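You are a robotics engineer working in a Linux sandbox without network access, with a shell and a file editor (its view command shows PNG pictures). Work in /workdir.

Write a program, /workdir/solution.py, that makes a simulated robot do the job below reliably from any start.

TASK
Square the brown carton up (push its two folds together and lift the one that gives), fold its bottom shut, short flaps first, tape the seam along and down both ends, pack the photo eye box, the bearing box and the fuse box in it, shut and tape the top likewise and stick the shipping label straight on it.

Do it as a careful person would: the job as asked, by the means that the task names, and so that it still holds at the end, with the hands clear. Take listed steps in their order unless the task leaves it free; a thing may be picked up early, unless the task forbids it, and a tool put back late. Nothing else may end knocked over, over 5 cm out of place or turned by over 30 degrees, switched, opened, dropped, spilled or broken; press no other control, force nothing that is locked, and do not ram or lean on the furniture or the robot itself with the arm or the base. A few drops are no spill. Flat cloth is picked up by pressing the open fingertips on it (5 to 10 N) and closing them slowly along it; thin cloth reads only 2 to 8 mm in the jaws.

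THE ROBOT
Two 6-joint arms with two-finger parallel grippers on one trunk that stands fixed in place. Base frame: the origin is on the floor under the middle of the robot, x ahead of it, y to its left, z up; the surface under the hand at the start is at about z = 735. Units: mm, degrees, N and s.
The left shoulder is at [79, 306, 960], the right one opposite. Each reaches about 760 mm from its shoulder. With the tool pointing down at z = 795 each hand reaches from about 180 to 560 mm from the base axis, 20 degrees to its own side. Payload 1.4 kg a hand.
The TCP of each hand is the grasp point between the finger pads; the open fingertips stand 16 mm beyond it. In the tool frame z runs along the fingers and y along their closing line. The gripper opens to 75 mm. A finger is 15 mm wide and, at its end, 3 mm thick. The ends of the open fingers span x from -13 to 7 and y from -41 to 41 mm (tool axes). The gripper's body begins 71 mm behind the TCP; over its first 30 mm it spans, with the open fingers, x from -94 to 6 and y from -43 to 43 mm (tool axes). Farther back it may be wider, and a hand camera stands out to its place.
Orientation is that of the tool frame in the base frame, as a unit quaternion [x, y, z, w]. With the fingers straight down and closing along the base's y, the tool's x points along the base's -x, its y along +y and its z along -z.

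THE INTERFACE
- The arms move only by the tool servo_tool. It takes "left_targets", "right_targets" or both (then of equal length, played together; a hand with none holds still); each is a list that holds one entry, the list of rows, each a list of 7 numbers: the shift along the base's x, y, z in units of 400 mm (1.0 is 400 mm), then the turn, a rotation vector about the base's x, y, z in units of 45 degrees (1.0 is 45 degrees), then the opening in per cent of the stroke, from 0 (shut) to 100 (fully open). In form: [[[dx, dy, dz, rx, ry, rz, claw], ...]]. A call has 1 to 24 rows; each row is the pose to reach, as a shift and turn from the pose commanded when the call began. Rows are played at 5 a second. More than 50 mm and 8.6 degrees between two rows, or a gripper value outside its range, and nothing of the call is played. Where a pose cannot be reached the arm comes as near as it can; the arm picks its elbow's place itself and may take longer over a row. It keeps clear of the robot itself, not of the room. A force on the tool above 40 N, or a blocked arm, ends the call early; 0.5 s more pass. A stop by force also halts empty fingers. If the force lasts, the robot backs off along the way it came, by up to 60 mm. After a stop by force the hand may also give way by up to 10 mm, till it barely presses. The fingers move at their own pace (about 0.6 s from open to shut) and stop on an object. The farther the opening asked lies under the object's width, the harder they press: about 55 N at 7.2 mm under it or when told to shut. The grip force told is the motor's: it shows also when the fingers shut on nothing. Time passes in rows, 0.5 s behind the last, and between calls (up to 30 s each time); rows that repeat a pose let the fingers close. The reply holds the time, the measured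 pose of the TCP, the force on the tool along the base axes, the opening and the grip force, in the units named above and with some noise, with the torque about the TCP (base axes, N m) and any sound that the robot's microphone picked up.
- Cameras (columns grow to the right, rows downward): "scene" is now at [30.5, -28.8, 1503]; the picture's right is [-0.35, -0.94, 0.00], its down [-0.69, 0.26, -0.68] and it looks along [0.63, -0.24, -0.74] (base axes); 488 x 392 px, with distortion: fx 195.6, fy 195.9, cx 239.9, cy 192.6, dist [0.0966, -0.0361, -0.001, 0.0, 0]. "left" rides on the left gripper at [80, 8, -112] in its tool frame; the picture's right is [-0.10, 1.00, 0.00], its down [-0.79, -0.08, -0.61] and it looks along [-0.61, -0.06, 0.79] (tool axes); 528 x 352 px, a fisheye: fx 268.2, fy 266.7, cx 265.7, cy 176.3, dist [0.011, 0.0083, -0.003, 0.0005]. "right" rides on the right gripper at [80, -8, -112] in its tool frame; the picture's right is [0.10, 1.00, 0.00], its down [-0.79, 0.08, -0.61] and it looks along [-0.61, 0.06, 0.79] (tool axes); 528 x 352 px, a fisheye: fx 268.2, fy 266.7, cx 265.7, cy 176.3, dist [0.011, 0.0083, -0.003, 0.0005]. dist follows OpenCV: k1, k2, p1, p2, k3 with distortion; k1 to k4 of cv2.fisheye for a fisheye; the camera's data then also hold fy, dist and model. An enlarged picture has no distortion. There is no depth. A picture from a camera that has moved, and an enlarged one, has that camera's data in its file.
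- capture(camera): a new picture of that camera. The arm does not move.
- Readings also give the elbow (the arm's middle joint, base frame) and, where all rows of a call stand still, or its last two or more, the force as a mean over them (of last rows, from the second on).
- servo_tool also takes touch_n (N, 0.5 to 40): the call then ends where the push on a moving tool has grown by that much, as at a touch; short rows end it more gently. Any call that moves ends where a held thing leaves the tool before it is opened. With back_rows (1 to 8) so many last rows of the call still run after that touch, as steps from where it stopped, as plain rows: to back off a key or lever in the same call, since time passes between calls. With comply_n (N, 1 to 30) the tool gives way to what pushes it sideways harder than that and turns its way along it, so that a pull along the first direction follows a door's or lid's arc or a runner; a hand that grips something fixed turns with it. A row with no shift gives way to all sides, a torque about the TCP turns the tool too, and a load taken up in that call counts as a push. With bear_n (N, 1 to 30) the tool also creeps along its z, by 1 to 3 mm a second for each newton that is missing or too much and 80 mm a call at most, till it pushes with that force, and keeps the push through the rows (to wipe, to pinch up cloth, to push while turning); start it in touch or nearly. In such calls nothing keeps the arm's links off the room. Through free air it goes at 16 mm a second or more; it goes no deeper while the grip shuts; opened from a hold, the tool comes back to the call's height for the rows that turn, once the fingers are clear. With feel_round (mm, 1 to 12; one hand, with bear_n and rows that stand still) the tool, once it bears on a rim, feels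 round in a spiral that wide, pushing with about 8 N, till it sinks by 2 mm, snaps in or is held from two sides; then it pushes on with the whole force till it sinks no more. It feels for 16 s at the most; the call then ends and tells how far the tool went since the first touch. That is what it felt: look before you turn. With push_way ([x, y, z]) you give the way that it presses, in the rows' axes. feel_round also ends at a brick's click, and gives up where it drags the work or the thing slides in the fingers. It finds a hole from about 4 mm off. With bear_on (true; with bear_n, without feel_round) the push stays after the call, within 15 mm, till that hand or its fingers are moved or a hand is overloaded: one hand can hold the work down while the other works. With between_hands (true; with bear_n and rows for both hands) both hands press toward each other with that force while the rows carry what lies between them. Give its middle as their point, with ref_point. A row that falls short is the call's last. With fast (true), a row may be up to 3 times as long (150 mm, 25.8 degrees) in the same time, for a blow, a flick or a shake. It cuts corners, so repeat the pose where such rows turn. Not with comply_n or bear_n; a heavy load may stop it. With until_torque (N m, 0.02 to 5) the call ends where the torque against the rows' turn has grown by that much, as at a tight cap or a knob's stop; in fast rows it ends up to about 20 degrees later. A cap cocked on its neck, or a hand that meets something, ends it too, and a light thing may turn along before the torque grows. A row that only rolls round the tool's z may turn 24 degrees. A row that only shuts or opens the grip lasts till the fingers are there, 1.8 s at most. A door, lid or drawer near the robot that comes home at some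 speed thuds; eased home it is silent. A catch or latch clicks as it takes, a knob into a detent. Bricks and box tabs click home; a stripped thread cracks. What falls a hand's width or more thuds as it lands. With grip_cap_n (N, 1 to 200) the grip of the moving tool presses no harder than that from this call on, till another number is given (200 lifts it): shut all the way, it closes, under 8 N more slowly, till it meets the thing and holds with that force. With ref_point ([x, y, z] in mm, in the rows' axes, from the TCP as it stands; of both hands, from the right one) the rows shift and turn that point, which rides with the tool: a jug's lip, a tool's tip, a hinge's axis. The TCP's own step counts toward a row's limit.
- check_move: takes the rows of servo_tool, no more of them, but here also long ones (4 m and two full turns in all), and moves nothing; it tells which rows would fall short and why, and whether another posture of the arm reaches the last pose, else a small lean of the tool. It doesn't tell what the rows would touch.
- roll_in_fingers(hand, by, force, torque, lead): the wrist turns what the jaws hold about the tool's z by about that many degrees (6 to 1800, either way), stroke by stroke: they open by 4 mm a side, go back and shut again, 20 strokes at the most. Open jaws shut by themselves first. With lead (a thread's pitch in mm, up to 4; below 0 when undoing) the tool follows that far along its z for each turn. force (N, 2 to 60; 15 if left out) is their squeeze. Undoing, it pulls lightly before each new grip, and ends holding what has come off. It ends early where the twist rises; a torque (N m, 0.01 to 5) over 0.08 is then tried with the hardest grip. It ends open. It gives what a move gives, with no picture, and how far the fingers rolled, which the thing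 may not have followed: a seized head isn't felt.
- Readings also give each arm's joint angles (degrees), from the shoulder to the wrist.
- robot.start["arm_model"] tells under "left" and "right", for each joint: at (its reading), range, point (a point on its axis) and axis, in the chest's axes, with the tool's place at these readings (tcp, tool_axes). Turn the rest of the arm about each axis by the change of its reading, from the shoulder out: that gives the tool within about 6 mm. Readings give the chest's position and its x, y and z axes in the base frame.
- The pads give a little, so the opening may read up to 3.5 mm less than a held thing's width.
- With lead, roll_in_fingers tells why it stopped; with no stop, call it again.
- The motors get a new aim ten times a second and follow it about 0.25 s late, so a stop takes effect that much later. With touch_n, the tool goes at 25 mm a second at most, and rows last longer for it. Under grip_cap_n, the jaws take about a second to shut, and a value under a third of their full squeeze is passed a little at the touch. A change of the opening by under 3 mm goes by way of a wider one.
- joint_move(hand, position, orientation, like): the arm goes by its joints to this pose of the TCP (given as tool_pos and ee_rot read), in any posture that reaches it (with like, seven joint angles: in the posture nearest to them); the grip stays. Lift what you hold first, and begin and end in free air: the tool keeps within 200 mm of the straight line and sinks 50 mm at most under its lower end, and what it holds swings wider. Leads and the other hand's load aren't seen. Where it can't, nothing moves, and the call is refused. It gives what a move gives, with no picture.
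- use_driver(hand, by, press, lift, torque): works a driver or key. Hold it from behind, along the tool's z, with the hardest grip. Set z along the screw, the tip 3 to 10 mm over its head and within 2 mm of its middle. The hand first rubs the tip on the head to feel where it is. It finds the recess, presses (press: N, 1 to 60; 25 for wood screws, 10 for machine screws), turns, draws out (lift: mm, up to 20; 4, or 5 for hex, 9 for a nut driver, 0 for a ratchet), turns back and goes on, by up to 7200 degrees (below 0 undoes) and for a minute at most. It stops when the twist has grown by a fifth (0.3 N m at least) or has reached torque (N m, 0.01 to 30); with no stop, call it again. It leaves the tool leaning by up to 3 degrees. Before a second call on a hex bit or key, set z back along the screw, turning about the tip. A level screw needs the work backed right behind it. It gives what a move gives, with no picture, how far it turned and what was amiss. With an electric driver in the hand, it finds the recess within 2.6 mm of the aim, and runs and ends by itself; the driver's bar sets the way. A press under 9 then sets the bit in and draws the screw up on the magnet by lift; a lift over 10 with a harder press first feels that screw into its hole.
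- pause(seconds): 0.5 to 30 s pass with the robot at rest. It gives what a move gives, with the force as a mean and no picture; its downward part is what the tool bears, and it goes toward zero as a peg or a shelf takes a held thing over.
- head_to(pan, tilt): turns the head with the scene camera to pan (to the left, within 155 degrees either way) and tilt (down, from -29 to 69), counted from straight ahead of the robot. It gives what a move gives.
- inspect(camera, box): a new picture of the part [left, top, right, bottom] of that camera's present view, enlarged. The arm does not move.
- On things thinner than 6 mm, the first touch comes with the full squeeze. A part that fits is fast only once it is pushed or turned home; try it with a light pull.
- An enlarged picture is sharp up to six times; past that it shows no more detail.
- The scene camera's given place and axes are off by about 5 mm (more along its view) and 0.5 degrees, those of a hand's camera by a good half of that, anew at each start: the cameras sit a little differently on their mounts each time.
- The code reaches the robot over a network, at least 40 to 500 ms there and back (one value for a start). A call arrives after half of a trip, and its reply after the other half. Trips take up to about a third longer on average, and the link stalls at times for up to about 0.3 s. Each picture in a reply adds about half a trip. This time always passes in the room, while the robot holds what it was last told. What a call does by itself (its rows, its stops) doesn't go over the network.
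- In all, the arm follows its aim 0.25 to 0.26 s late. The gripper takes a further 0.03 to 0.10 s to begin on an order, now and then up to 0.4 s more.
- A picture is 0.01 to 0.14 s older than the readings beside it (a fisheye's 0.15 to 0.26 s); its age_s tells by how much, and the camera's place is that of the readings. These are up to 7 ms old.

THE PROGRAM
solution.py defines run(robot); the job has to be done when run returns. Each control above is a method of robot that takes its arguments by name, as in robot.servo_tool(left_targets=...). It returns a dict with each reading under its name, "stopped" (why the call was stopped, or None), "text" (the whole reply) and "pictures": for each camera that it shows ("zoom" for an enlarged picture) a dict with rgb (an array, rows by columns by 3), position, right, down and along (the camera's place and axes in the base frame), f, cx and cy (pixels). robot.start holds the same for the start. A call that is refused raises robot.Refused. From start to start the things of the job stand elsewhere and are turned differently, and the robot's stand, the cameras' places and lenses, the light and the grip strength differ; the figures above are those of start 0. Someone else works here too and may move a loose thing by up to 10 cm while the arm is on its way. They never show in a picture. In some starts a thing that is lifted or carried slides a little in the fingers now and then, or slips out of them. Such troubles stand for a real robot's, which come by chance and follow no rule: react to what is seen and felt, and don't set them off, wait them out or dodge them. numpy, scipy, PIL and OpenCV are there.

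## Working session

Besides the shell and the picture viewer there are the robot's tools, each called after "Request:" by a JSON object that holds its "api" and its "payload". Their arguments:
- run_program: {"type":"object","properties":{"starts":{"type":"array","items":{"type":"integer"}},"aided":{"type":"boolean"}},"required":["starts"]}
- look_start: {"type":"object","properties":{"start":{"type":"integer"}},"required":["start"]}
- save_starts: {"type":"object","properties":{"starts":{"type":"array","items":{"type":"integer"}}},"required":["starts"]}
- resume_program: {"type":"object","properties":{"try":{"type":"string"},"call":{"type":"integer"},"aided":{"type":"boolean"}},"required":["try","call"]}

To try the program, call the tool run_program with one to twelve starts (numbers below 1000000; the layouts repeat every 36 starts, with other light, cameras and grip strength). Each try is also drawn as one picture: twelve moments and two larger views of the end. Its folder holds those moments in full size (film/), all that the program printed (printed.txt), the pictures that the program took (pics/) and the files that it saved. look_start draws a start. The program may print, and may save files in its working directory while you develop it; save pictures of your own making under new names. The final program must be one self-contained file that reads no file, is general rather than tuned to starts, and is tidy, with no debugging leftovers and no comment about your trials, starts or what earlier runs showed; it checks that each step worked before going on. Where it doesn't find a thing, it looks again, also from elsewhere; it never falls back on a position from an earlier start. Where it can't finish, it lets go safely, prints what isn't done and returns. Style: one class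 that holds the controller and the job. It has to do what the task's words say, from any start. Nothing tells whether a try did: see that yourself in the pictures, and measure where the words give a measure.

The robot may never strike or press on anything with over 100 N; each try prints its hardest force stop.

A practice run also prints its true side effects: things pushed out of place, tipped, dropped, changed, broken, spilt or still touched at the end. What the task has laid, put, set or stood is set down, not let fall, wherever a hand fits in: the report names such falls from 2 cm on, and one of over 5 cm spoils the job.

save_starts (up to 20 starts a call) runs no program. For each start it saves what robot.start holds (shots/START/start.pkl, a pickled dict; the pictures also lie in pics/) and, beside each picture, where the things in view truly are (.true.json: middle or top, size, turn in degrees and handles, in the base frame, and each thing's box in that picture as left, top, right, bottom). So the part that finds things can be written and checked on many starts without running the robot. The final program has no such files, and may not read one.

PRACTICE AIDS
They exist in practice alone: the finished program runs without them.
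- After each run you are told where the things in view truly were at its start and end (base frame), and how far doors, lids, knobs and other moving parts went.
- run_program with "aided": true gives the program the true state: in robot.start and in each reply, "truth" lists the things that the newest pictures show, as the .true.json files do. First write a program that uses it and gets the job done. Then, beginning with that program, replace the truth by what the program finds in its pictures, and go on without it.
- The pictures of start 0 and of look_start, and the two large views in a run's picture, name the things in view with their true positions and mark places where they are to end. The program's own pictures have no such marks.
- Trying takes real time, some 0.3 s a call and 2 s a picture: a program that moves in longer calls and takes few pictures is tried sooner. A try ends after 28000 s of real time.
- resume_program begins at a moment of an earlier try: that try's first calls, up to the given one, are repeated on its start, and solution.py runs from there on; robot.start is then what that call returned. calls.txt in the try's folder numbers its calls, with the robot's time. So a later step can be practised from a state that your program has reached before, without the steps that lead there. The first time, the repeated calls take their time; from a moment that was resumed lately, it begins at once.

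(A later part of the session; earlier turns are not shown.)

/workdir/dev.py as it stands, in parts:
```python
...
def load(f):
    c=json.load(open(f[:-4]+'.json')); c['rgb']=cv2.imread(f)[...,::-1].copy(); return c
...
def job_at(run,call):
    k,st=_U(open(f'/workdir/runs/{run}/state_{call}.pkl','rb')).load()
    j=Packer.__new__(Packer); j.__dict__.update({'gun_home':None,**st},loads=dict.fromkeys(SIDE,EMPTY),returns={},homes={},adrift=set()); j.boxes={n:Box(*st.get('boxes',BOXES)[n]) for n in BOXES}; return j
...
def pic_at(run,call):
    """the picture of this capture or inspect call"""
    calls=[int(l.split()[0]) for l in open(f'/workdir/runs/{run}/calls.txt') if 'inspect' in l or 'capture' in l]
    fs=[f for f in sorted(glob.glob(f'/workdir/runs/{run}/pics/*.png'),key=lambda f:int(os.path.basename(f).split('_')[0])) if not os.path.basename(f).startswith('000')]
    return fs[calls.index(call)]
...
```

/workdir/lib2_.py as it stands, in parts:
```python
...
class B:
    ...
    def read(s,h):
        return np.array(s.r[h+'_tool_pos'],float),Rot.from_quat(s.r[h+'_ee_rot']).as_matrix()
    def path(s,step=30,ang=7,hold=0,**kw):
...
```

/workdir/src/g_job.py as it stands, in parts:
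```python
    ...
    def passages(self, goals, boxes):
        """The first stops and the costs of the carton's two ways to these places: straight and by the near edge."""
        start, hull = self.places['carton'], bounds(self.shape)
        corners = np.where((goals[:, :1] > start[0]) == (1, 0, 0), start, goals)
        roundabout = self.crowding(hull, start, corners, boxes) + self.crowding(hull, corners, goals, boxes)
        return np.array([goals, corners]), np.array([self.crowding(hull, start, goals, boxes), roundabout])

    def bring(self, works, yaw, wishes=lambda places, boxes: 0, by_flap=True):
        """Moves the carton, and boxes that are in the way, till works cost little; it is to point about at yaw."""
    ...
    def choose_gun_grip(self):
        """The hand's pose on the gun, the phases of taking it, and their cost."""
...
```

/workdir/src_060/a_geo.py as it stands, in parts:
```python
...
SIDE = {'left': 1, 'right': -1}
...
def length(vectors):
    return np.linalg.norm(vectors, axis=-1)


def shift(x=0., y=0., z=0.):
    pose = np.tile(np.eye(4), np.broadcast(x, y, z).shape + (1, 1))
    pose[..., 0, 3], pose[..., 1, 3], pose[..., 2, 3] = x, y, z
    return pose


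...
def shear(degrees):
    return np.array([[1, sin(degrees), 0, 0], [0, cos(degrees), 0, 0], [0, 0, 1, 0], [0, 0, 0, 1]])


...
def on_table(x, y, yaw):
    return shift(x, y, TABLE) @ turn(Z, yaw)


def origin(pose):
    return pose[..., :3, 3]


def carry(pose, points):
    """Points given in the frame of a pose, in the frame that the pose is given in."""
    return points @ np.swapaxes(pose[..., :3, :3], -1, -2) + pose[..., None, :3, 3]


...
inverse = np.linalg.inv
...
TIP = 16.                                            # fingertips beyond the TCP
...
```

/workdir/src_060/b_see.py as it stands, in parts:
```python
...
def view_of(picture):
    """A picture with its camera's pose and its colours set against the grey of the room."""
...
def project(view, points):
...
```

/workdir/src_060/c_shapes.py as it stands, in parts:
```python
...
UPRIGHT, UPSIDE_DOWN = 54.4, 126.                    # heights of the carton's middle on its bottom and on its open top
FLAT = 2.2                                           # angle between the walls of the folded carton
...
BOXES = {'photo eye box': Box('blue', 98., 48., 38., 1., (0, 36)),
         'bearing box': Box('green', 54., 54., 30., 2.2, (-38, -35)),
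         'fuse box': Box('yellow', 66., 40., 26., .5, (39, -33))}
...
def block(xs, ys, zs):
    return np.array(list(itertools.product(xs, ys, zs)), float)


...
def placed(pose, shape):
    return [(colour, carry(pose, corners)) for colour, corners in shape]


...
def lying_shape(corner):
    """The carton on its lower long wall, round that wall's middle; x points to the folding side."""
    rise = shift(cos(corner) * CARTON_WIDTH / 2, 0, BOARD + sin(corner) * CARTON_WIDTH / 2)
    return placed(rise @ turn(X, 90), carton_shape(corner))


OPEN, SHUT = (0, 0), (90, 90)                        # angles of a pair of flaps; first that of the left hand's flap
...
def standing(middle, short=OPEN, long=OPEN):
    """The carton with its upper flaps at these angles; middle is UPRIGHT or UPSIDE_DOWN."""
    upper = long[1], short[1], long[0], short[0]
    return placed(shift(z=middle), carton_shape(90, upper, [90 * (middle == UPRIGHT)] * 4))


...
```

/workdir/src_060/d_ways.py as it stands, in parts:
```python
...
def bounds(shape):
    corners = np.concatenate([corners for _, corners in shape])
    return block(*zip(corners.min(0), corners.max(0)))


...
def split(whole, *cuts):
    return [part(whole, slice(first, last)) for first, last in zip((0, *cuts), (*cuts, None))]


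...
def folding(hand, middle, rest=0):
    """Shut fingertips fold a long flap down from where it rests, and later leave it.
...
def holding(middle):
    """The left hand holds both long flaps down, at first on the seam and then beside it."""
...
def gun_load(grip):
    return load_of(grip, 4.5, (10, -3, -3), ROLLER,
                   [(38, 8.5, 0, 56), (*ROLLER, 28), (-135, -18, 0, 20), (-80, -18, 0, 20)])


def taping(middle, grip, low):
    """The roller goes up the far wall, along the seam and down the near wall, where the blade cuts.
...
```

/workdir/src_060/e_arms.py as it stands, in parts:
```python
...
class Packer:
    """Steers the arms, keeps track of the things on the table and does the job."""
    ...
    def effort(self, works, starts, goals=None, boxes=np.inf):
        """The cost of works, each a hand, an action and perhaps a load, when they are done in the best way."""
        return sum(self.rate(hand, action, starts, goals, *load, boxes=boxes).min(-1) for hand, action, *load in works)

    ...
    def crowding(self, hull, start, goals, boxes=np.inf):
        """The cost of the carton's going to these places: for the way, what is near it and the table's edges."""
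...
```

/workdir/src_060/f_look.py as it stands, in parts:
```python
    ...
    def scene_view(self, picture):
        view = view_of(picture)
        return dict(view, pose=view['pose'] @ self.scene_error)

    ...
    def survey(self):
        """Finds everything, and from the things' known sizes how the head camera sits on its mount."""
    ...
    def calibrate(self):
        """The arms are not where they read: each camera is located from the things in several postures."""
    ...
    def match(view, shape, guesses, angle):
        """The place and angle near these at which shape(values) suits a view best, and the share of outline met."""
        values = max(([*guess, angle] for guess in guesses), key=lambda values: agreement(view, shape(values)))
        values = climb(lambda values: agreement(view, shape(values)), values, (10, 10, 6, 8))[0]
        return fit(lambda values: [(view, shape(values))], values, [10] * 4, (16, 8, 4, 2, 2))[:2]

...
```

View /workdir/v/m.png

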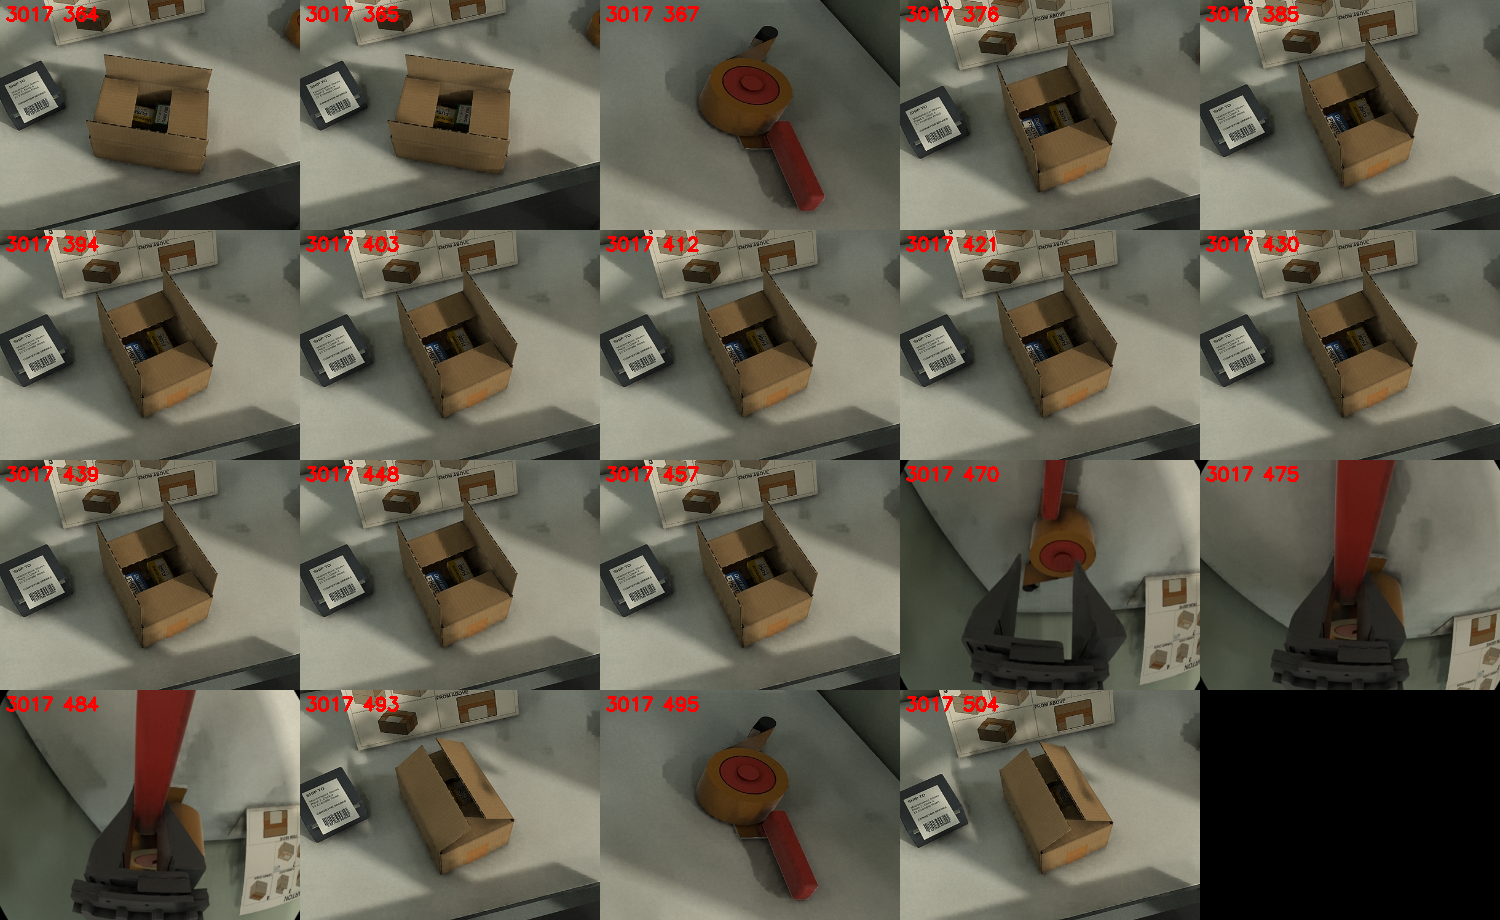

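```bash
cd /workdir && cat src/f_look.py; grep -n "^def taping" -A48 src/d_ways.py; grep -n "GUN_GRIPS" -B1 -A6 src/d_ways.py | head -70
```

```text
    # ------------------------------------------------------------ looking

    def scene_view(self, picture):
        view = view_of(picture)
        return dict(view, pose=view['pose'] @ self.scene_error)

    def camera(self, hand):
        """The pose of a hand's camera on that hand."""
        return self.mounts[hand] @ nudge(self.errors[hand][9:])

    def hand_view(self, hand):
        """A picture of a hand's camera; the arm must have been at rest."""
        picture = self.robot.capture(camera=hand)['pictures'][hand]
        return dict(view_of(picture), pose=self.tip(hand) @ self.camera(hand))

    def turn_head(self, pan):
        self.reading = self.robot.head_to(pan=pan, tilt=56.)
        self.scene = self.scene_view(self.robot.capture(camera='scene')['pictures']['scene'])

    def zoom(self, point, size):
        """An enlarged picture, size mm wide, round a point."""
        whole = np.array(self.scene['light'].shape[::-1])
        half = size / 2 * self.scene['f'] / length(point - origin(self.scene['pose'])) * whole / whole[0]
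        middle = np.clip(project(self.scene, np.array(point, float)), half, whole - half)
        box = np.r_[middle - half, middle + half].astype(int).tolist()
        return self.scene_view(self.robot.inspect(camera='scene', box=box)['pictures']['zoom'])

    def overviews(self):
        """Views of the whole table, set after set: from the head, from the head turned, and from the hands."""
        for pan in (-15., -35., 10.):
            self.turn_head(pan)
            yield [self.scene, self.zoom((480, 130, TABLE), 800), self.zoom((520, -400, TABLE), 900)]
        self.stand_back(LOOKING)
        self.reading = self.robot.pause(seconds=1.)
        views = [self.hand_view(hand) for hand in SIDE]
        self.stand_back(PARKED)
        yield views

    def close_up(self, name, place, view=None):
        """Refines a thing's place in this or an enlarged picture. Gives the picture, or None if it is not there."""
        shape = self.shape_of(name)
        middle = carry(on_table(*place), bounds(shape)).mean(0)
        view = view or self.zoom(middle, CLOSE_UP.get(name, 320))
        if name == 'leaflet':
            self.places[name] = np.array(place)
            return view
        if name == 'carton':
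            opposite = (*(2 * middle[:2] - place[:2]), place[2] + 180)
            place = min((settle(view, shape, guess)[0] for guess in (place, opposite)),
                        key=lambda guess: slot_light(view, guess))
        place, share = settle(view, shape, place)
        if name in BOXES and name in self.homes:
            fallen = on_its_side(self.boxes[name])
            other_place, other_share = settle(view, box_shape(fallen), place)
            if other_share > max(share + .08, .45):
                self.boxes[name], place, share = fallen, other_place, other_share
        if share > .45:
            self.places[name] = np.array([*place[:2], wrap(place[2])])
            return view

    def find(self, names):
        """Searches the table for these things, and gives a close picture of each."""
        self.stand_back(PARKED)
        found = {}
        for views in self.overviews():
            if not self.places:
                self.near, self.left = table_edges(self.scene)
            for name in set(names) - set(found):
                xs = 560 if name == 'leaflet' else 150, 1000
                scans = [scan(view, MARKS[name], xs, (-850, self.left), YAWS.get(name, range(0, 180, 6)))
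                         for view in views]
                (score, place), view = max(zip(scans, views), key=lambda pair: pair[0][0])
                view = score > .4 and (self.close_up(name, place)
                                       or view.get('model') == 'fisheye' and self.close_up(name, place, view))
                if view:
                    found[name] = view
            if len(found) == len(names):
                return found
        raise RuntimeError('not found: ' + ', '.join(set(names) - set(found)))

    def hidden(self, name):
        """Whether the carton hides a thing from the head."""
        ray = np.linspace((*self.places[name][:2], TABLE), origin(self.scene['pose']), 60)
        return name != 'carton' and gap(ray, self.blocks(['carton'])[0]).min() < 25

    def refind(self, name):
        """Looks at a thing where it was, and searches for it if it has gone."""
        if name not in self.places or not (self.close_up(name, self.places[name]) or self.hidden(name)):
            self.find([name])

    def survey(self):
        """Finds everything, and from the things' known sizes how the head camera sits on its mount."""
        views = self.find(list(MARKS))
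        del views['leaflet']

        def model(values):
            return [(dict(view, pose=view['pose'] @ nudge(values[:6])), placed(on_table(*place), self.shape_of(name)))
                    for (name, view), place in zip(views.items(), values[6:].reshape(-1, 3))]
        start = np.concatenate([np.zeros(6), *(self.places[name] for name in views)])
        values = fit(model, start, [5, 7, 9, .5, .5, .5] + [30, 30, 10] * len(views), (8, 8, 4, 2, 2))[0]
        self.scene_error = self.scene_error @ nudge(values[:6])
        self.places.update(zip(views, values[6:].reshape(-1, 3)))

    def view_points(self, hand, count=8):
        """Postures, as unlike as can be, in which a hand's camera sees much of what is on the table."""
        random, tries = np.random.default_rng(1), 3000
        carton = carry(on_table(*self.places['carton']), bounds(self.shape)).mean(0)
        others = np.mean([(*self.places[name][:2], TABLE) for name in (*BOXES, 'label')], 0)
        poses = (aim(random.uniform(-70, 70, tries) - 30 * SIDE[hand], random.uniform(-5, 45, tries))
                 @ turn(X, random.uniform(-35, 35, tries)) @ turn(Z, random.uniform(-50, 50, tries)))
        camera = (carton + (others - carton) * (.55 if hand == 'left' else .05) + random.normal(0, 20, (tries, 3))
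                  - direct(poses, (-.35, 0, .94)) * random.uniform(280, 400, (tries, 1)))
        poses[:, :3, 3] = camera - direct(poses, origin(self.mounts[hand]))
        joints, frames, room = self.posture(hand, poses)
        middles, radii = self.arm_balls(frames, np.zeros(tries), BALLS)
        margin = np.min([(gap(middles, corners) - radii).min(-1) for corners in self.blocks(self.places)], 0)
        margin = np.minimum(margin, self.body_margin(frames, middles, radii))
        free = (room > 8) & (margin > 55) & (origin(poses)[:, 2] > TABLE + 120) & (poses[:, 2, 2] < -.55)
        joints = joints[free][:150]
        chosen = joints[:1]
        while len(chosen) < count:
            unlike = length((joints[:, None] - chosen) * (2, 1, 1, 1, 1, .7)).min(1)
            chosen = np.vstack([chosen, joints[unlike.argmax()]])
        return chosen[np.argsort(chosen[:, 5])]

    def fit_arm(self, hand):
        """Fits the errors of an arm to where its camera was seen to be and where it touched the table."""
        joints, cameras, weights = map(np.array, zip(*self.sightings[hand]))
        usual = np.array([1, 1, 1, 5, 5, 3, 20, 20, 20, 2.5, 2.5, 4, .35, .35, .35])

        def misses(errors):
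            poses = inverse(cameras) @ true_pose(hand, joints, errors) @ self.mounts[hand] @ nudge(errors[9:])
            heights = [(true_pose(hand, touch, errors)[2, 3] - TABLE - 1.2) / .3 for touch in self.touches[hand]]
            return np.concatenate([*(weight @ six_of(pose) for weight, pose in zip(weights, poses)),
                                   heights, errors / usual])
        self.errors[hand] = least_squares(misses, self.errors[hand], loss='soft_l1', f_scale=2).x

    def calibrate(self):
        """The arms are not where they read: each camera is located from the things in several postures."""
        before = dict(self.places)
        shape = [piece for name in set(MARKS) - {'leaflet'}
                 for piece in placed(on_table(*self.places[name]), self.shape_of(name))]
        for hand in SIDE:
            self.sightings[hand] = []
            for joints in self.view_points(hand):
                self.travel({hand: np.r_[joints, 0]})
                self.reading = self.robot.pause(seconds=.5)
                pose, share, information = locate(self.hand_view(hand), shape)
                if share > .4:
                    doubt = 4 * inverse(information + 1e-6 * np.eye(6)) + np.diag(np.repeat((.7, .15), 3) ** 2)
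                    self.sightings[hand].append((self.bent_joints(hand), pose, np.linalg.cholesky(inverse(doubt)).T))
            self.stand_back(PARKED, [hand])
        for name in ('carton', 'tape gun', *BOXES):
            self.refind(name)
        if length(self.places['carton'] - before['carton']) > 4 or min(map(len, self.sightings.values())) < 5:
            raise RuntimeError('the hands could not be located')
        for hand in SIDE:
            self.fit_arm(hand)

    def carton_looks(self):
        """Pictures of the carton, each with places to look for it: where it was, then all round, then from the side."""
        place = self.places['carton']
        middle = carry(on_table(*place), bounds(self.shape)).mean(0)
        self.stand_back()
        yield self.zoom(middle, 620), place[None]
        self.stand_back(PARKED)
        for pan in (-15., -30.):
            self.turn_head(pan)
            around = block(range(-120, 121, 40), range(-120, 121, 40), (-40, -20, 0, 20, 40))
            yield self.zoom(middle, 900), place + around

    @staticmethod
    def match(view, shape, guesses, angle):
        """The place and angle near these at which shape(values) suits a view best, and the share of outline met."""
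        values = max(([*guess, angle] for guess in guesses), key=lambda values: agreement(view, shape(values)))
        values = climb(lambda values: agreement(view, shape(values)), values, (10, 10, 6, 8))[0]
        return fit(lambda values: [(view, shape(values))], values, [10] * 4, (16, 8, 4, 2, 2))[:2]

    def measure(self, *shapes):
        """Measures the carton, which may be askew, and tells which of these shapes it has, if any are given."""
        shapes = shapes or [self.shape]
        for view, guesses in self.carton_looks():
            matches = [self.match(view, lambda values: placed(on_table(*values[:3]) @ shear(values[3]), shape),
                                  guesses, 0)
                       for shape in shapes]
            scores = np.array([agreement(view, placed(on_table(*values[:3]) @ shear(values[3]), shape))
                               for (values, _), shape in zip(matches, shapes)])
            best = int(np.argmax(scores / abs(scores).max() + [.15 * share for _, share in matches]))
            if matches[best][1] > .35:
                self.places['carton'], self.shape, self.sight = matches[best][0][:3], shapes[best], view
                return best
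        raise RuntimeError('the carton is not as it should be')

    def measure_corner(self):
        """Measures the lying carton and the angle between its walls."""
        def shape(values):
            return placed(on_table(*values[:3]), lying_shape(values[3]))
        for view, guesses in self.carton_looks():
            values, share = max((self.match(view, shape, guesses, corner) for corner in (8, 45, 90)),
                                key=lambda pair: pair[1])
            if share > .35:
                self.places['carton'], self.corner = values[:3], max(values[3], FLAT)
                self.shape = lying_shape(self.corner)
                return
        raise RuntimeError('the carton is not as it should be')

    def long_leans(self):
        """By how much the long flaps of the open carton lean in, in the last picture of it."""
        def model(values):
            shape = standing(self.middle, values[4:6], values[6:])
            return [(self.sight, placed(on_table(*values[:3]) @ shear(values[3]), shape))]
        return fit(model, np.r_[self.places['carton'], [0] * 5], [10] * 3 + [5] * 5)[0][6:]

    def confirm(self, hand, name):
        """Checks with the camera of a hand come for a thing that it still lies there. Gives the shift to make."""
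        self.reading = self.robot.pause(seconds=.5)
        view, shape, known = self.hand_view(hand), self.shape_of(name), self.places[name]
        seen, share, _ = fit(lambda values: [(view, placed(on_table(*values), shape))], known, (4, 4, 3), (8, 4, 2, 2))
        if share < .25 or length(seen - known) > 14 + 3 * self.doubt:
            del self.places[name]
            raise RuntimeError(f'the {name} is no longer where it was')
        return on_table(*(seen + known) / 2) @ inverse(on_table(*known))

    def gun_seat(self):
        """The hand's present pose on the gun, and whether that could be seen; if not, the gun has slid far.

        The stripes of roll and hub that show between the fingers are matched with those at the time of taking it.
        """
        def stripes(view, grips):
            rise = cv2.Sobel(np.log(view['light']), cv2.CV_32F, 0, 1) / 4
            values = sample(rise / (abs(rise) + .06), project(lens, carry(inverse(grips), points)))
            values = values - values.mean(-1, keepdims=True)
            return values / length(values)[..., None]
        self.reading = self.robot.pause(seconds=.5)
        lens, first = dict(self.seated, pose=self.camera('right')), self.returns['right'][2]
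        across, down = (project(lens, carry(inverse(first), GUN_FACE)) - project(lens, np.array([-27., 0, -23]))).T
        points = GUN_FACE[(abs(across - 2) < 15) & (down < 50)]
        grips = slid(first, *block(range(-4, 14), range(-4, 13), [0]).T[:2])
        scores = stripes(self.hand_view('right'), grips) @ stripes(self.seated, first)
        seen = scores.max() > .5
        grip = grips[scores.argmax()] if seen else slid(first, 16, 8)
        self.loads['right'] = gun_load(grip)
        return grip, seen

    def on_top(self):
        return on_table(*self.places['carton']) @ shift(z=self.middle + HALF_HEIGHTS[0] + BOARD)

    def tape_cover(self):
        """The share of the seam that is more deeply coloured than the card beside it, in the last picture."""
        points = carry(self.on_top(), block(range(-100, 101, 5), (-52, -7, 7, 52), [0]))
        depth = sample(self.sight['chroma'].real, project(self.sight, points)).reshape(-1, 4)
        return np.mean(depth[:, 1:3].min(1) - depth[:, ::3].min(1) > .2)

    def label_on_top(self):
        """The label's place on the carton in the last picture of that, or None."""
        def shape(values):
            return placed(self.on_top() @ shift(*values[:2], -FEEDER_HEIGHT) @ turn(Z, values[2]), LABEL)
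        guesses = block(range(-40, 41, 10), range(-45, 46, 10), (-15, 0, 15))
        pale = np.clip(1 - self.sight['chroma'].real / .35, 0, 1)
        scores = [cv2.mean(pale, paint(self.sight, shape(values)))[0] for values in guesses]
        view = dict(self.sight, tints={'white': pale})
        place = fit(lambda values: [(view, shape(values))], guesses[np.argmax(scores)], (10, 10, 10),
                    (12, 8, 4, 2, 2))[0]
        return place if max(scores) > .6 else None

    def seen_inside(self, name):
        """Looks into the carton for a box, with the hand that gets over it best."""
        above = [(cost, [way(shift(z=230) @ aim(*style))])
                 for cost, style in styles(dict.fromkeys(range(0, 360, 30), 0), {0: 0, 15: 0, 28: 2}, {90: 0, -90: 0})]
        hand = min(SIDE, key=lambda hand: self.effort([(hand, above)], self.places['carton']))
        self.approach({hand: self.plan(hand, above)})
        self.reading = self.robot.pause(seconds=.5)
        view = self.hand_view(hand)
        view['chroma'] -= BROWN_LIGHT
        self.stand_back()
        points = carry(on_table(*self.places['carton']), block(range(-105, 106, 5), range(-70, 71, 5), [35]))
        return (sample(tint(view, BOXES[name].colour), project(view, points)) > .5).sum() * 25 > 300

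360:def taping(middle, grip, low):
361-    """The roller goes up the far wall, along the seam and down the near wall, where the blade cuts.
362-
363-    It presses on the walls and the top, and hardly at all round the edges; the tape breaks if that stretch is long.
364-    Each row holds the roller's x and z, the slope of the handle, and the forces along x and downward.
365-    The slope low keeps the blade off the near wall.
366-    """
367-    wall, top = CARTON_LENGTH / 2 + BOARD + ROLLER_RADIUS, BOARD + ROLLER_RADIUS + 2
368-    first, last = (-49, -46) if middle == UPRIGHT else (-58, -52)
369-    behind = [(wall + 24, 25, 70, 0, 0), (wall + 14, first, 76, 0, 0)]
370-    far_wall = [(wall, first, 76, -2, 0), *((wall - 3, z, 76, -6, 0) for z in (first, first, -28, -9, -9))]
371-    far_edge = [(wall, -9, 76, -1, 0), (wall, 5, 74, -1, 0), (119, 18, 72, -.5, 0),
372-                (107, top + 1, 70, -.5, 0), (97, top, 70, -.5, .7)]
373-    first_part = [(96, top, 70, -.8, 4), (95, top, 70, -.8, 8), (95, top, 70, -.8, 8), (58, top, 76, -.5, 9)]
374-    second_part = [(20, top, 67, 0, 9), (-40, top, 55, 0, 9), (-80, top, 47, 0, 8), (-98, top, 45, 0, 7),
375-                   (-98, top, 45, 0, 7), (-101, top, 45, 0, 1), (-120, 19, 43, 0, 0), (-131, 4, 43, 0, 0)]
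376-    near_edge = [(-129, -14, low, 0, .4), (-wall, -17, low, 2, .4),
377-                 (-wall, -20, low, 5.5, .4), (-wall, -23, low, 5.5, .4)]
378-    near_wall = [(-wall, z, low, 5.5, 1) for z in (-33, last)]
379-    cut = [*((-wall, last, handle, 2.5, 1) for handle in (50, 55, 60)),
380-           (-wall, last, 64, 3.5, 1), (-wall, last + 6, 70, 3.5, 1)]
381-    away = [(-140, last - 4, 52, 0, 0), (-150, -38, 51, 0, 0), (-150, 25, 51, 0, 0)]
382-
383-    def phase(rows):
384-        x, z, handle, push, press = columns(*rows)
385-        poses = shift(x, 0, middle + HALF_HEIGHTS[0] + z) @ turn(Y, handle) @ turn(X, 90) @ shift(*-ROLLER) @ grip
386-        return way(poses, 0, vectors(push, 0, -press))
387-    return [(0, [*map(phase, (behind, far_wall, far_edge, first_part, second_part, near_edge, near_wall, cut, away))])]
388-
389-
390-def towing():
391-    """Pinches the end of the gun's handle and draws the gun over the table."""
392-    rise, width, shares = columns((45, 52, 0), (0, 52, 0), (0, 0, 0), *((0, 0, k / 10) for k in range(1, 11)),
393-                                  (0, 52, 1), (45, 52, 1))
394-    return [(cost, split(way(shift(z=GUN_REST + rise) @ gun_grip(*style), width, shares=shares), 2, 3, 13, 14))
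395-            for cost, style in styles({20: 0, 33: 0, 47: 0}, {-95: 0, -125: 1}, {0: 0, 7: 2})]
396-
397-
398-def taking(grip, width, rise=80):
399-    """The phases in which a hand comes down on a thing, shuts and lifts it."""
400-    poses = shift(z=np.array([rise, rise / 2, 0, 0, 6, rise])) @ grip
401-    return split(way(poses, (width, width, width, 0, 0, 0)), 1, 3, 4)
402-
403-
404-def leaving(poses, width):
405-    """The phases in which a hand sets a thing down along these poses, opens and goes back."""
406-    forces = np.outer(np.arange(len(poses)) == len(poses) - 1, -1.5 * Z)
407-    return [way(poses, 0, forces), way(poses[-1], width), way(poses[-2::-1], width)]
408-
351-
352:GUN_GRIPS = list(styles({21: 0, 27: 2, 33: 5}, {-43: 0, -60: 4}, {0: 0, 7: 2}))
353-
354-
355-def gun_load(grip):
356-    return load_of(grip, 4.5, (10, -3, -3), ROLLER,
357-                   [(38, 8.5, 0, 56), (*ROLLER, 28), (-135, -18, 0, 20), (-80, -18, 0, 20)])
358-
--
410-def arming():
411:    return [(cost, taking(shift(z=GUN_REST) @ gun_grip(*style), 52, 100)) for cost, style in GUN_GRIPS]
412-
413-
414-def box_grip(box, lean, x):
415-    return shift(x, 0, box.high - 16) @ aim(0, lean)
416-
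417-
```

```bash
cd /workdir && cat > t_replay.py <<'E'
from dev import *
run=sys.argv[1]
fs=sorted(glob.glob(f'runs/{run}/pics/*.png'),key=lambda f:int(os.path.basename(f).split('_')[0]))
start={os.path.basename(f)[4:-4]:load(f) for f in fs[:3]}
queue=fs[3:]
j=job_at('054_start29',444)
j.scene_error=np.eye(4); j.places={}; j.shape,j.corner,j.middle=lying_shape(FLAT),FLAT,UPSIDE_DOWN
j.errors={h:np.zeros(15) for h in SIDE}; j.touches={h:[] for h in SIDE}; j.doubt=0
class R:
    def nxt(s,cam):
        f=queue.pop(0); assert cam in f,(cam,f); return {'pictures':{cam:load(f)}}
    def capture(s,camera): return s.nxt(camera)
    def inspect(s,camera,box): return s.nxt('zoom')
    def head_to(s,**k): return j.reading
    def pause(s,**k):
        f=queue[0]; h=f.split('_')[-1][:-4]
        p=view_of(load(f))['pose']@inverse(j.mounts[h])@shift(z=-TIP)
        j.reading[h+'_tool_pos']=origin(p); j.reading[h+'_ee_rot']=Rotation.from_matrix(p[:3,:3]).as_quat(); return j.reading
j.robot=R()
j.stand_back=lambda *a,**k:None
j.travel=lambda goals: j.command.update(goals)
j.survey()
print(j.near,j.left); [print(n,p) for n,p in j.places.items()]
j.calibrate()
print(j.errors)
old=job_at('054_start29',444); print('old',old.errors,old.places)
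del j.robot,j.stand_back,j.travel
pickle.dump({k:j.__dict__[k] for k in ('errors','places','near','left','scene_error')},open('r3017.pkl','wb'))
E
time python t_replay.py 060_start3017; grep -n "leaflet" src/c_shapes.py src/b_see.py src/d_ways.py; grep -n -i "LEAFLET" -A4 src/c_shapes.py | head -50; awk '/==== 13 /,/==== 14/' runs/054_start29/log.txt | grep -v follow | cut -c1-150 | head -14
```

```text
src/c_shapes.py:105:    'leaflet': [('card', carry(LEAFLET_FACE, LEAFLET_PICTURES), 1.3),
src/c_shapes.py:109:SHAPES = {'tape gun': placed(shift(z=GUN_REST), GUN), 'label': LABEL, 'leaflet': LEAFLET}
src/d_ways.py:28:         'leaflet': [carry(LEAFLET_FACE, block((0, 295), (-215, 215), (-80, 5)))]}
81:LEAFLET_FACE = shift(-96.5) @ turn(Y, 29) @ turn(Y, -90)
82:LEAFLET_PICTURES = np.array([[218, 151, 0], [228, 50, 0], [230, -50, 0], [232, -149, 0], [137, 150, 0], [140, 50, 0],
83-                             [130, -50, 0], [52, 100, 0], [58, -101, 0]], float)
84:LEAFLET = [('card', carry(LEAFLET_FACE, drum(x, y, 30, [0], 8))) for x, y, _ in LEAFLET_PICTURES]
85-
86-
87-def ring(x, y, z, middle=0):
88-    """Eight points round a rectangle."""
--
105:    'leaflet': [('card', carry(LEAFLET_FACE, LEAFLET_PICTURES), 1.3),
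106:                ('card', carry(LEAFLET_FACE, LEAFLET_PICTURES + [0, -56, 0]), -.7),
107:                ('card', carry(LEAFLET_FACE, block((35, 70), (-175, -20, 20, 175), [0])), -.6)],
108-    **{name: box_marks(box) for name, box in BOXES.items()}}
109:SHAPES = {'tape gun': placed(shift(z=GUN_REST), GUN), 'label': LABEL, 'leaflet': LEAFLET}
110-
111-
112-def scan(view, marks, xs, ys, yaws):
113-    """How well marks fit at best within these ranges, up to about 1, and at which place (x, y, yaw)."""
 444  994   82 ==== 13 fold the long flaps and tape the seam of the top
 445  994   82 match_carton [ 381.1 -122.9   62.8   -2.7] 0.83
 445  994   82 measure: 0 [ 381.1 -122.9   62.8] bearing[393, -164, 757]y-27t7 brown c[442, -151, 787]y-117t90 btf=-1 ftf=-1 fuse bo[418, -107, 755]y6
 447  997   82 refind: tape gun [ 527.2 -613.2  -11.2] true ([519.0, -610.0, 764.0], -11.0, 0)
 447  997   82 gun grip [-37.3 -18.  -16.9] tilt 21 cost 0.1
 447  997   82 gun grip [-37.3 -18.  -16.9] tilt 21 cost 0.1
 447  997   84 haul [ 381.1 -122.9   62.8] -> [417.2 -82.5  12. ]
 447  997   84 drag right carton [ 381.1 -122.9   62.8] -> [417.2 -82.5  12. ]
 455 1019   84 match_carton [406.4 -77.3  14.4  -2.5] 0.82
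 455 1019   84 measure: 0 [406.4 -77.3  14.4] bearing[379, -118, 757]y-76t7 brown c[421, -146, 787]y-166t90 ftf=-1 fuse bo[438, -99, 755]y14t5 photo e
 463 1052   86 gun grip [-37.3 -18.  -16.9] tilt 21 cost 0.1
 467 1059   86 confirm: [-0. -3. -0.]
 476 1078   86 gun_seat: True [-0.  0.  0.  0.  0.  0.]
 476 1078   86 plan right cost 10.8 option 0Traceback (most recent call last):
  File "/workdir/t_replay.py", line 22, in <module>
    j.survey()
    ~~~~~~~~^^
  File "/tmp/all_23877.py", line 1433, in survey
    views = self.find(list(MARKS))
  File "/tmp/all_23877.py", line 1405, in find
    for views in self.overviews():
                 ~~~~~~~~~~~~~~^^
  File "/tmp/all_23877.py", line 1371, in overviews
    self.turn_head(pan)
    ~~~~~~~~~~~~~~^^^^^
  File "/tmp/all_23877.py", line 1358, in turn_head
    self.scene = self.scene_view(self.robot.capture(camera='scene')['pictures']['scene'])
                                 ~~~~~~~~~~~~~~~~~~^^^^^^^^^^^^^^^^
  File "/workdir/t_replay.py", line 12, in capture
    def capture(s,camera): return s.nxt(camera)
                                  ~~~~~^^^^^^^^
  File "/workdir/t_replay.py", line 11, in nxt
    f=queue.pop(0); assert cam in f,(cam,f); return {'pictures':{cam:load(f)}}
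                           ^^^^^^^^
AssertionError: ('scene', 'runs/060_start3017/pics/018_left.png')

real	0m2.416s
user	0m2.041s
sys	0m0.231s
```

```bash
cd /workdir && python - <<'E'
s=open('t_replay.py').read()
s=s.replace("    def inspect(s,camera,box): return s.nxt('zoom')","""    def inspect(s,camera,box):
        c=list(itertools.takewhile(lambda f:'zoom' in f,queue))[:9]
        def off(f):
            v=view_of(load(f)); h,w=v['light'].shape
            pt=carry(v['pose'],np.array([[(w/2-v['cx'])/v['f'],(h/2-v['cy'])/v['f'],1]])*900)[0]
            return length(project(j.scene,pt)-np.reshape(box,(2,2)).mean(0))
        f=min(c,key=off); print('zoom',f[-12:],round(off(f),1)); queue.remove(f); return {'pictures':{'zoom':load(f)}}""")
open('t_replay.py','w').write(s)
E
time python t_replay.py 060_start3017
```

```text
zoom 005_zoom.png 3.0
zoom 006_zoom.png 2.7
zoom 008_zoom.png 1.1
zoom 012_zoom.png 0.3
zoom 013_zoom.png 0.4
zoom 011_zoom.png 1.3
zoom 007_zoom.png 0.7
zoom 010_zoom.png 0.5
zoom 009_zoom.png 1.2
222.0 354.0
tape gun [ 511.8 -611.1  -11.2]
photo eye box [435.5 -16.8 164.4]
bearing box [300.6 -10.2  46.5]
leaflet [ 808. -182.    8.]
label [490.4 107.2  17. ]
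fuse box [380.   85.8 174.1]
carton [ 471.3 -257.8 -107.3]
zoom 085_zoom.png 1.2
zoom 086_zoom.png 1.1
zoom 087_zoom.png 0.3
zoom 088_zoom.png 0.4
zoom 089_zoom.png 0.4
{'left': array([ -0.4,  -0.5,  -0.2,  -4.9,  -0.5,  -2.9, -23.1,   9. ,   8.2,  -2.5,  -2.9,  -0.5,   0.1,  -0.1,   0. ]), 'right': array([ -0.4,  -0.7,   0.6,  -2.1,   0.5,  -0.5, -10.5,  -1.4,   3.2,   3.1,  -3. ,   0.8,  -0.2,   0.1,  -0. ])}
old {'left': array([ -0.1,  -0.7,  -0.4,  -4.5,  -0.4,  -2.9, -11. ,   1.7,   3.4,   1.6,  -0.5,  -4.3,  -0.3,   0. ,  -0.1]), 'right': array([-0.2, -0.7,  0.3, -1.8,  0.4, -0.6,  2.5, -4.2,  1. ,  0.9, -5.1,  2. , -0.5, -0. , -0.1])} {'carton': array([ 380.8, -123.3, -117.1]), 'label': array([501.7, 105.6,  17.5]), 'leaflet': array([ 836., -186.,    8.]), 'tape gun': array([ 528.6, -613.2,  -10.6])}
real	0m8.016s
user	0m7.243s
sys	0m0.239s
```

```bash
cd /workdir && cat > t_bring.py <<'E'
from dev import *
def make(p=(445,-140,8)):
    j=job_at('054_start29',444); st=pickle.load(open('r3017.pkl','rb')); j.__dict__.update(st)
    for n in BOXES: del j.places[n]
    j.places['carton']=np.array(p,float); j.shape=standing(UPRIGHT,SHUT,OPEN); j.doubt=0.; j.troubles=(RuntimeError,)
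    return j
def works_of(j,rests=OPEN):
    grip=j.choose_gun_grip()[0]; seam,side=holding(j.middle)
    return [(h,folding(h,j.middle,r)) for h,r in zip(SIDE,rests)]+[('left',seam),('left',side),('right',taping(j.middle,grip,42),gun_load(grip))]
if __name__=='__main__':
    j=make()
    for c in (376,385,394,403,412,457):
        v=j.scene_view(load(pic_at('060_start3017',c)))
        print(c,j.match(v,lambda x:placed(on_table(*x[:3])@shear(x[3]),j.shape),block((420,450),(-150,-120),(8,)),0))
    w=works_of(j)
    for p in ((450,-141,8),(420,-120,10),(400,-100,12),(380,-100,12),(360,-100,12),(340,-100,12),(400,-140,0)):
        p=np.array([p],float); print(p,[round(float(j.effort([x],p)[0]),1) for x in w],j.passages(p,3)[1].ravel(), j.crowding(bounds(j.shape),j.places['carton'],p))
    def haul(s,goal,by_flap):
        print('haul',s.places['carton'],'->',goal); Packer.haul(s,goal,by_flap)
    j.haul=lambda g,b:haul(j,g,b)
    def sq(m,g,*a,**k): print('  squeeze',g); j.places['carton']=g
    def dr(h,n,p,w,g): print('  drag',h,g); j.places['carton']=g
    j.squeeze,j.drag,j.measure=sq,dr,lambda:0
    j.places['carton']=np.array([450,-141,8.]); j.bring(w,10)
    print(j.places['carton'],[round(float(j.effort([x],j.places['carton'])),1) for x in w])
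E
time python t_bring.py
```

```text
376 (array([ 426.9, -135.9,    5.8,   -3. ]), np.float64(0.8636363636363636))
385 (array([ 435.1, -132.1,    8.6,   -3.2]), np.float64(0.8346153846153846))
394 (array([ 437.7, -129.8,    9.6,   -3.2]), np.float64(0.8931623931623932))
403 (array([ 437. , -129.7,    9.4,   -3.3]), np.float64(0.8770491803278688))
412 (array([ 438.4, -130. ,    9.3,   -3.2]), np.float64(0.8754863813229572))
457 (array([ 438.1, -130. ,    9.6,   -2.9]), np.float64(0.8306451612903226))
[[ 450. -141.    8.]] [0.2, 0.5, 5.9, 4.4, 342.6] [3.1 6.1] [3.1]
[[ 420. -120.   10.]] [0.0, 0.5, 4.1, 3.6, 162.0] [3.7 6.7] [3.7]
[[ 400. -100.   12.]] [0.0, 0.5, 3.2, 2.9, 33.5] [4.4 7.4] [4.4]
[[ 380. -100.   12.]] [0.0, 0.5, 2.7, 2.8, 90.7] [4.7 7.7] [4.7]
[[ 360. -100.   12.]] [0.0, 0.5, 2.5, 2.7, 135.9] [5. 8.] [5.]
[[ 340. -100.   12.]] [0.0, 0.3, 2.2, 2.8, 368.1] [5.4 8.4] [5.4]
[[ 400. -140.    0.]] [0.0, 0.2, 4.3, 2.4, 196.0] [4. 7.] [4.]
haul [ 450. -141.    8.] -> [ 424.6 -110.9    7.2]
  squeeze [ 424.6 -110.9    7.2]
[ 424.6 -110.9    7.2] [0.0, 0.5, 4.1, 2.8, 7.7]
real	0m6.611s
user	0m5.462s
sys	0m0.408s
```

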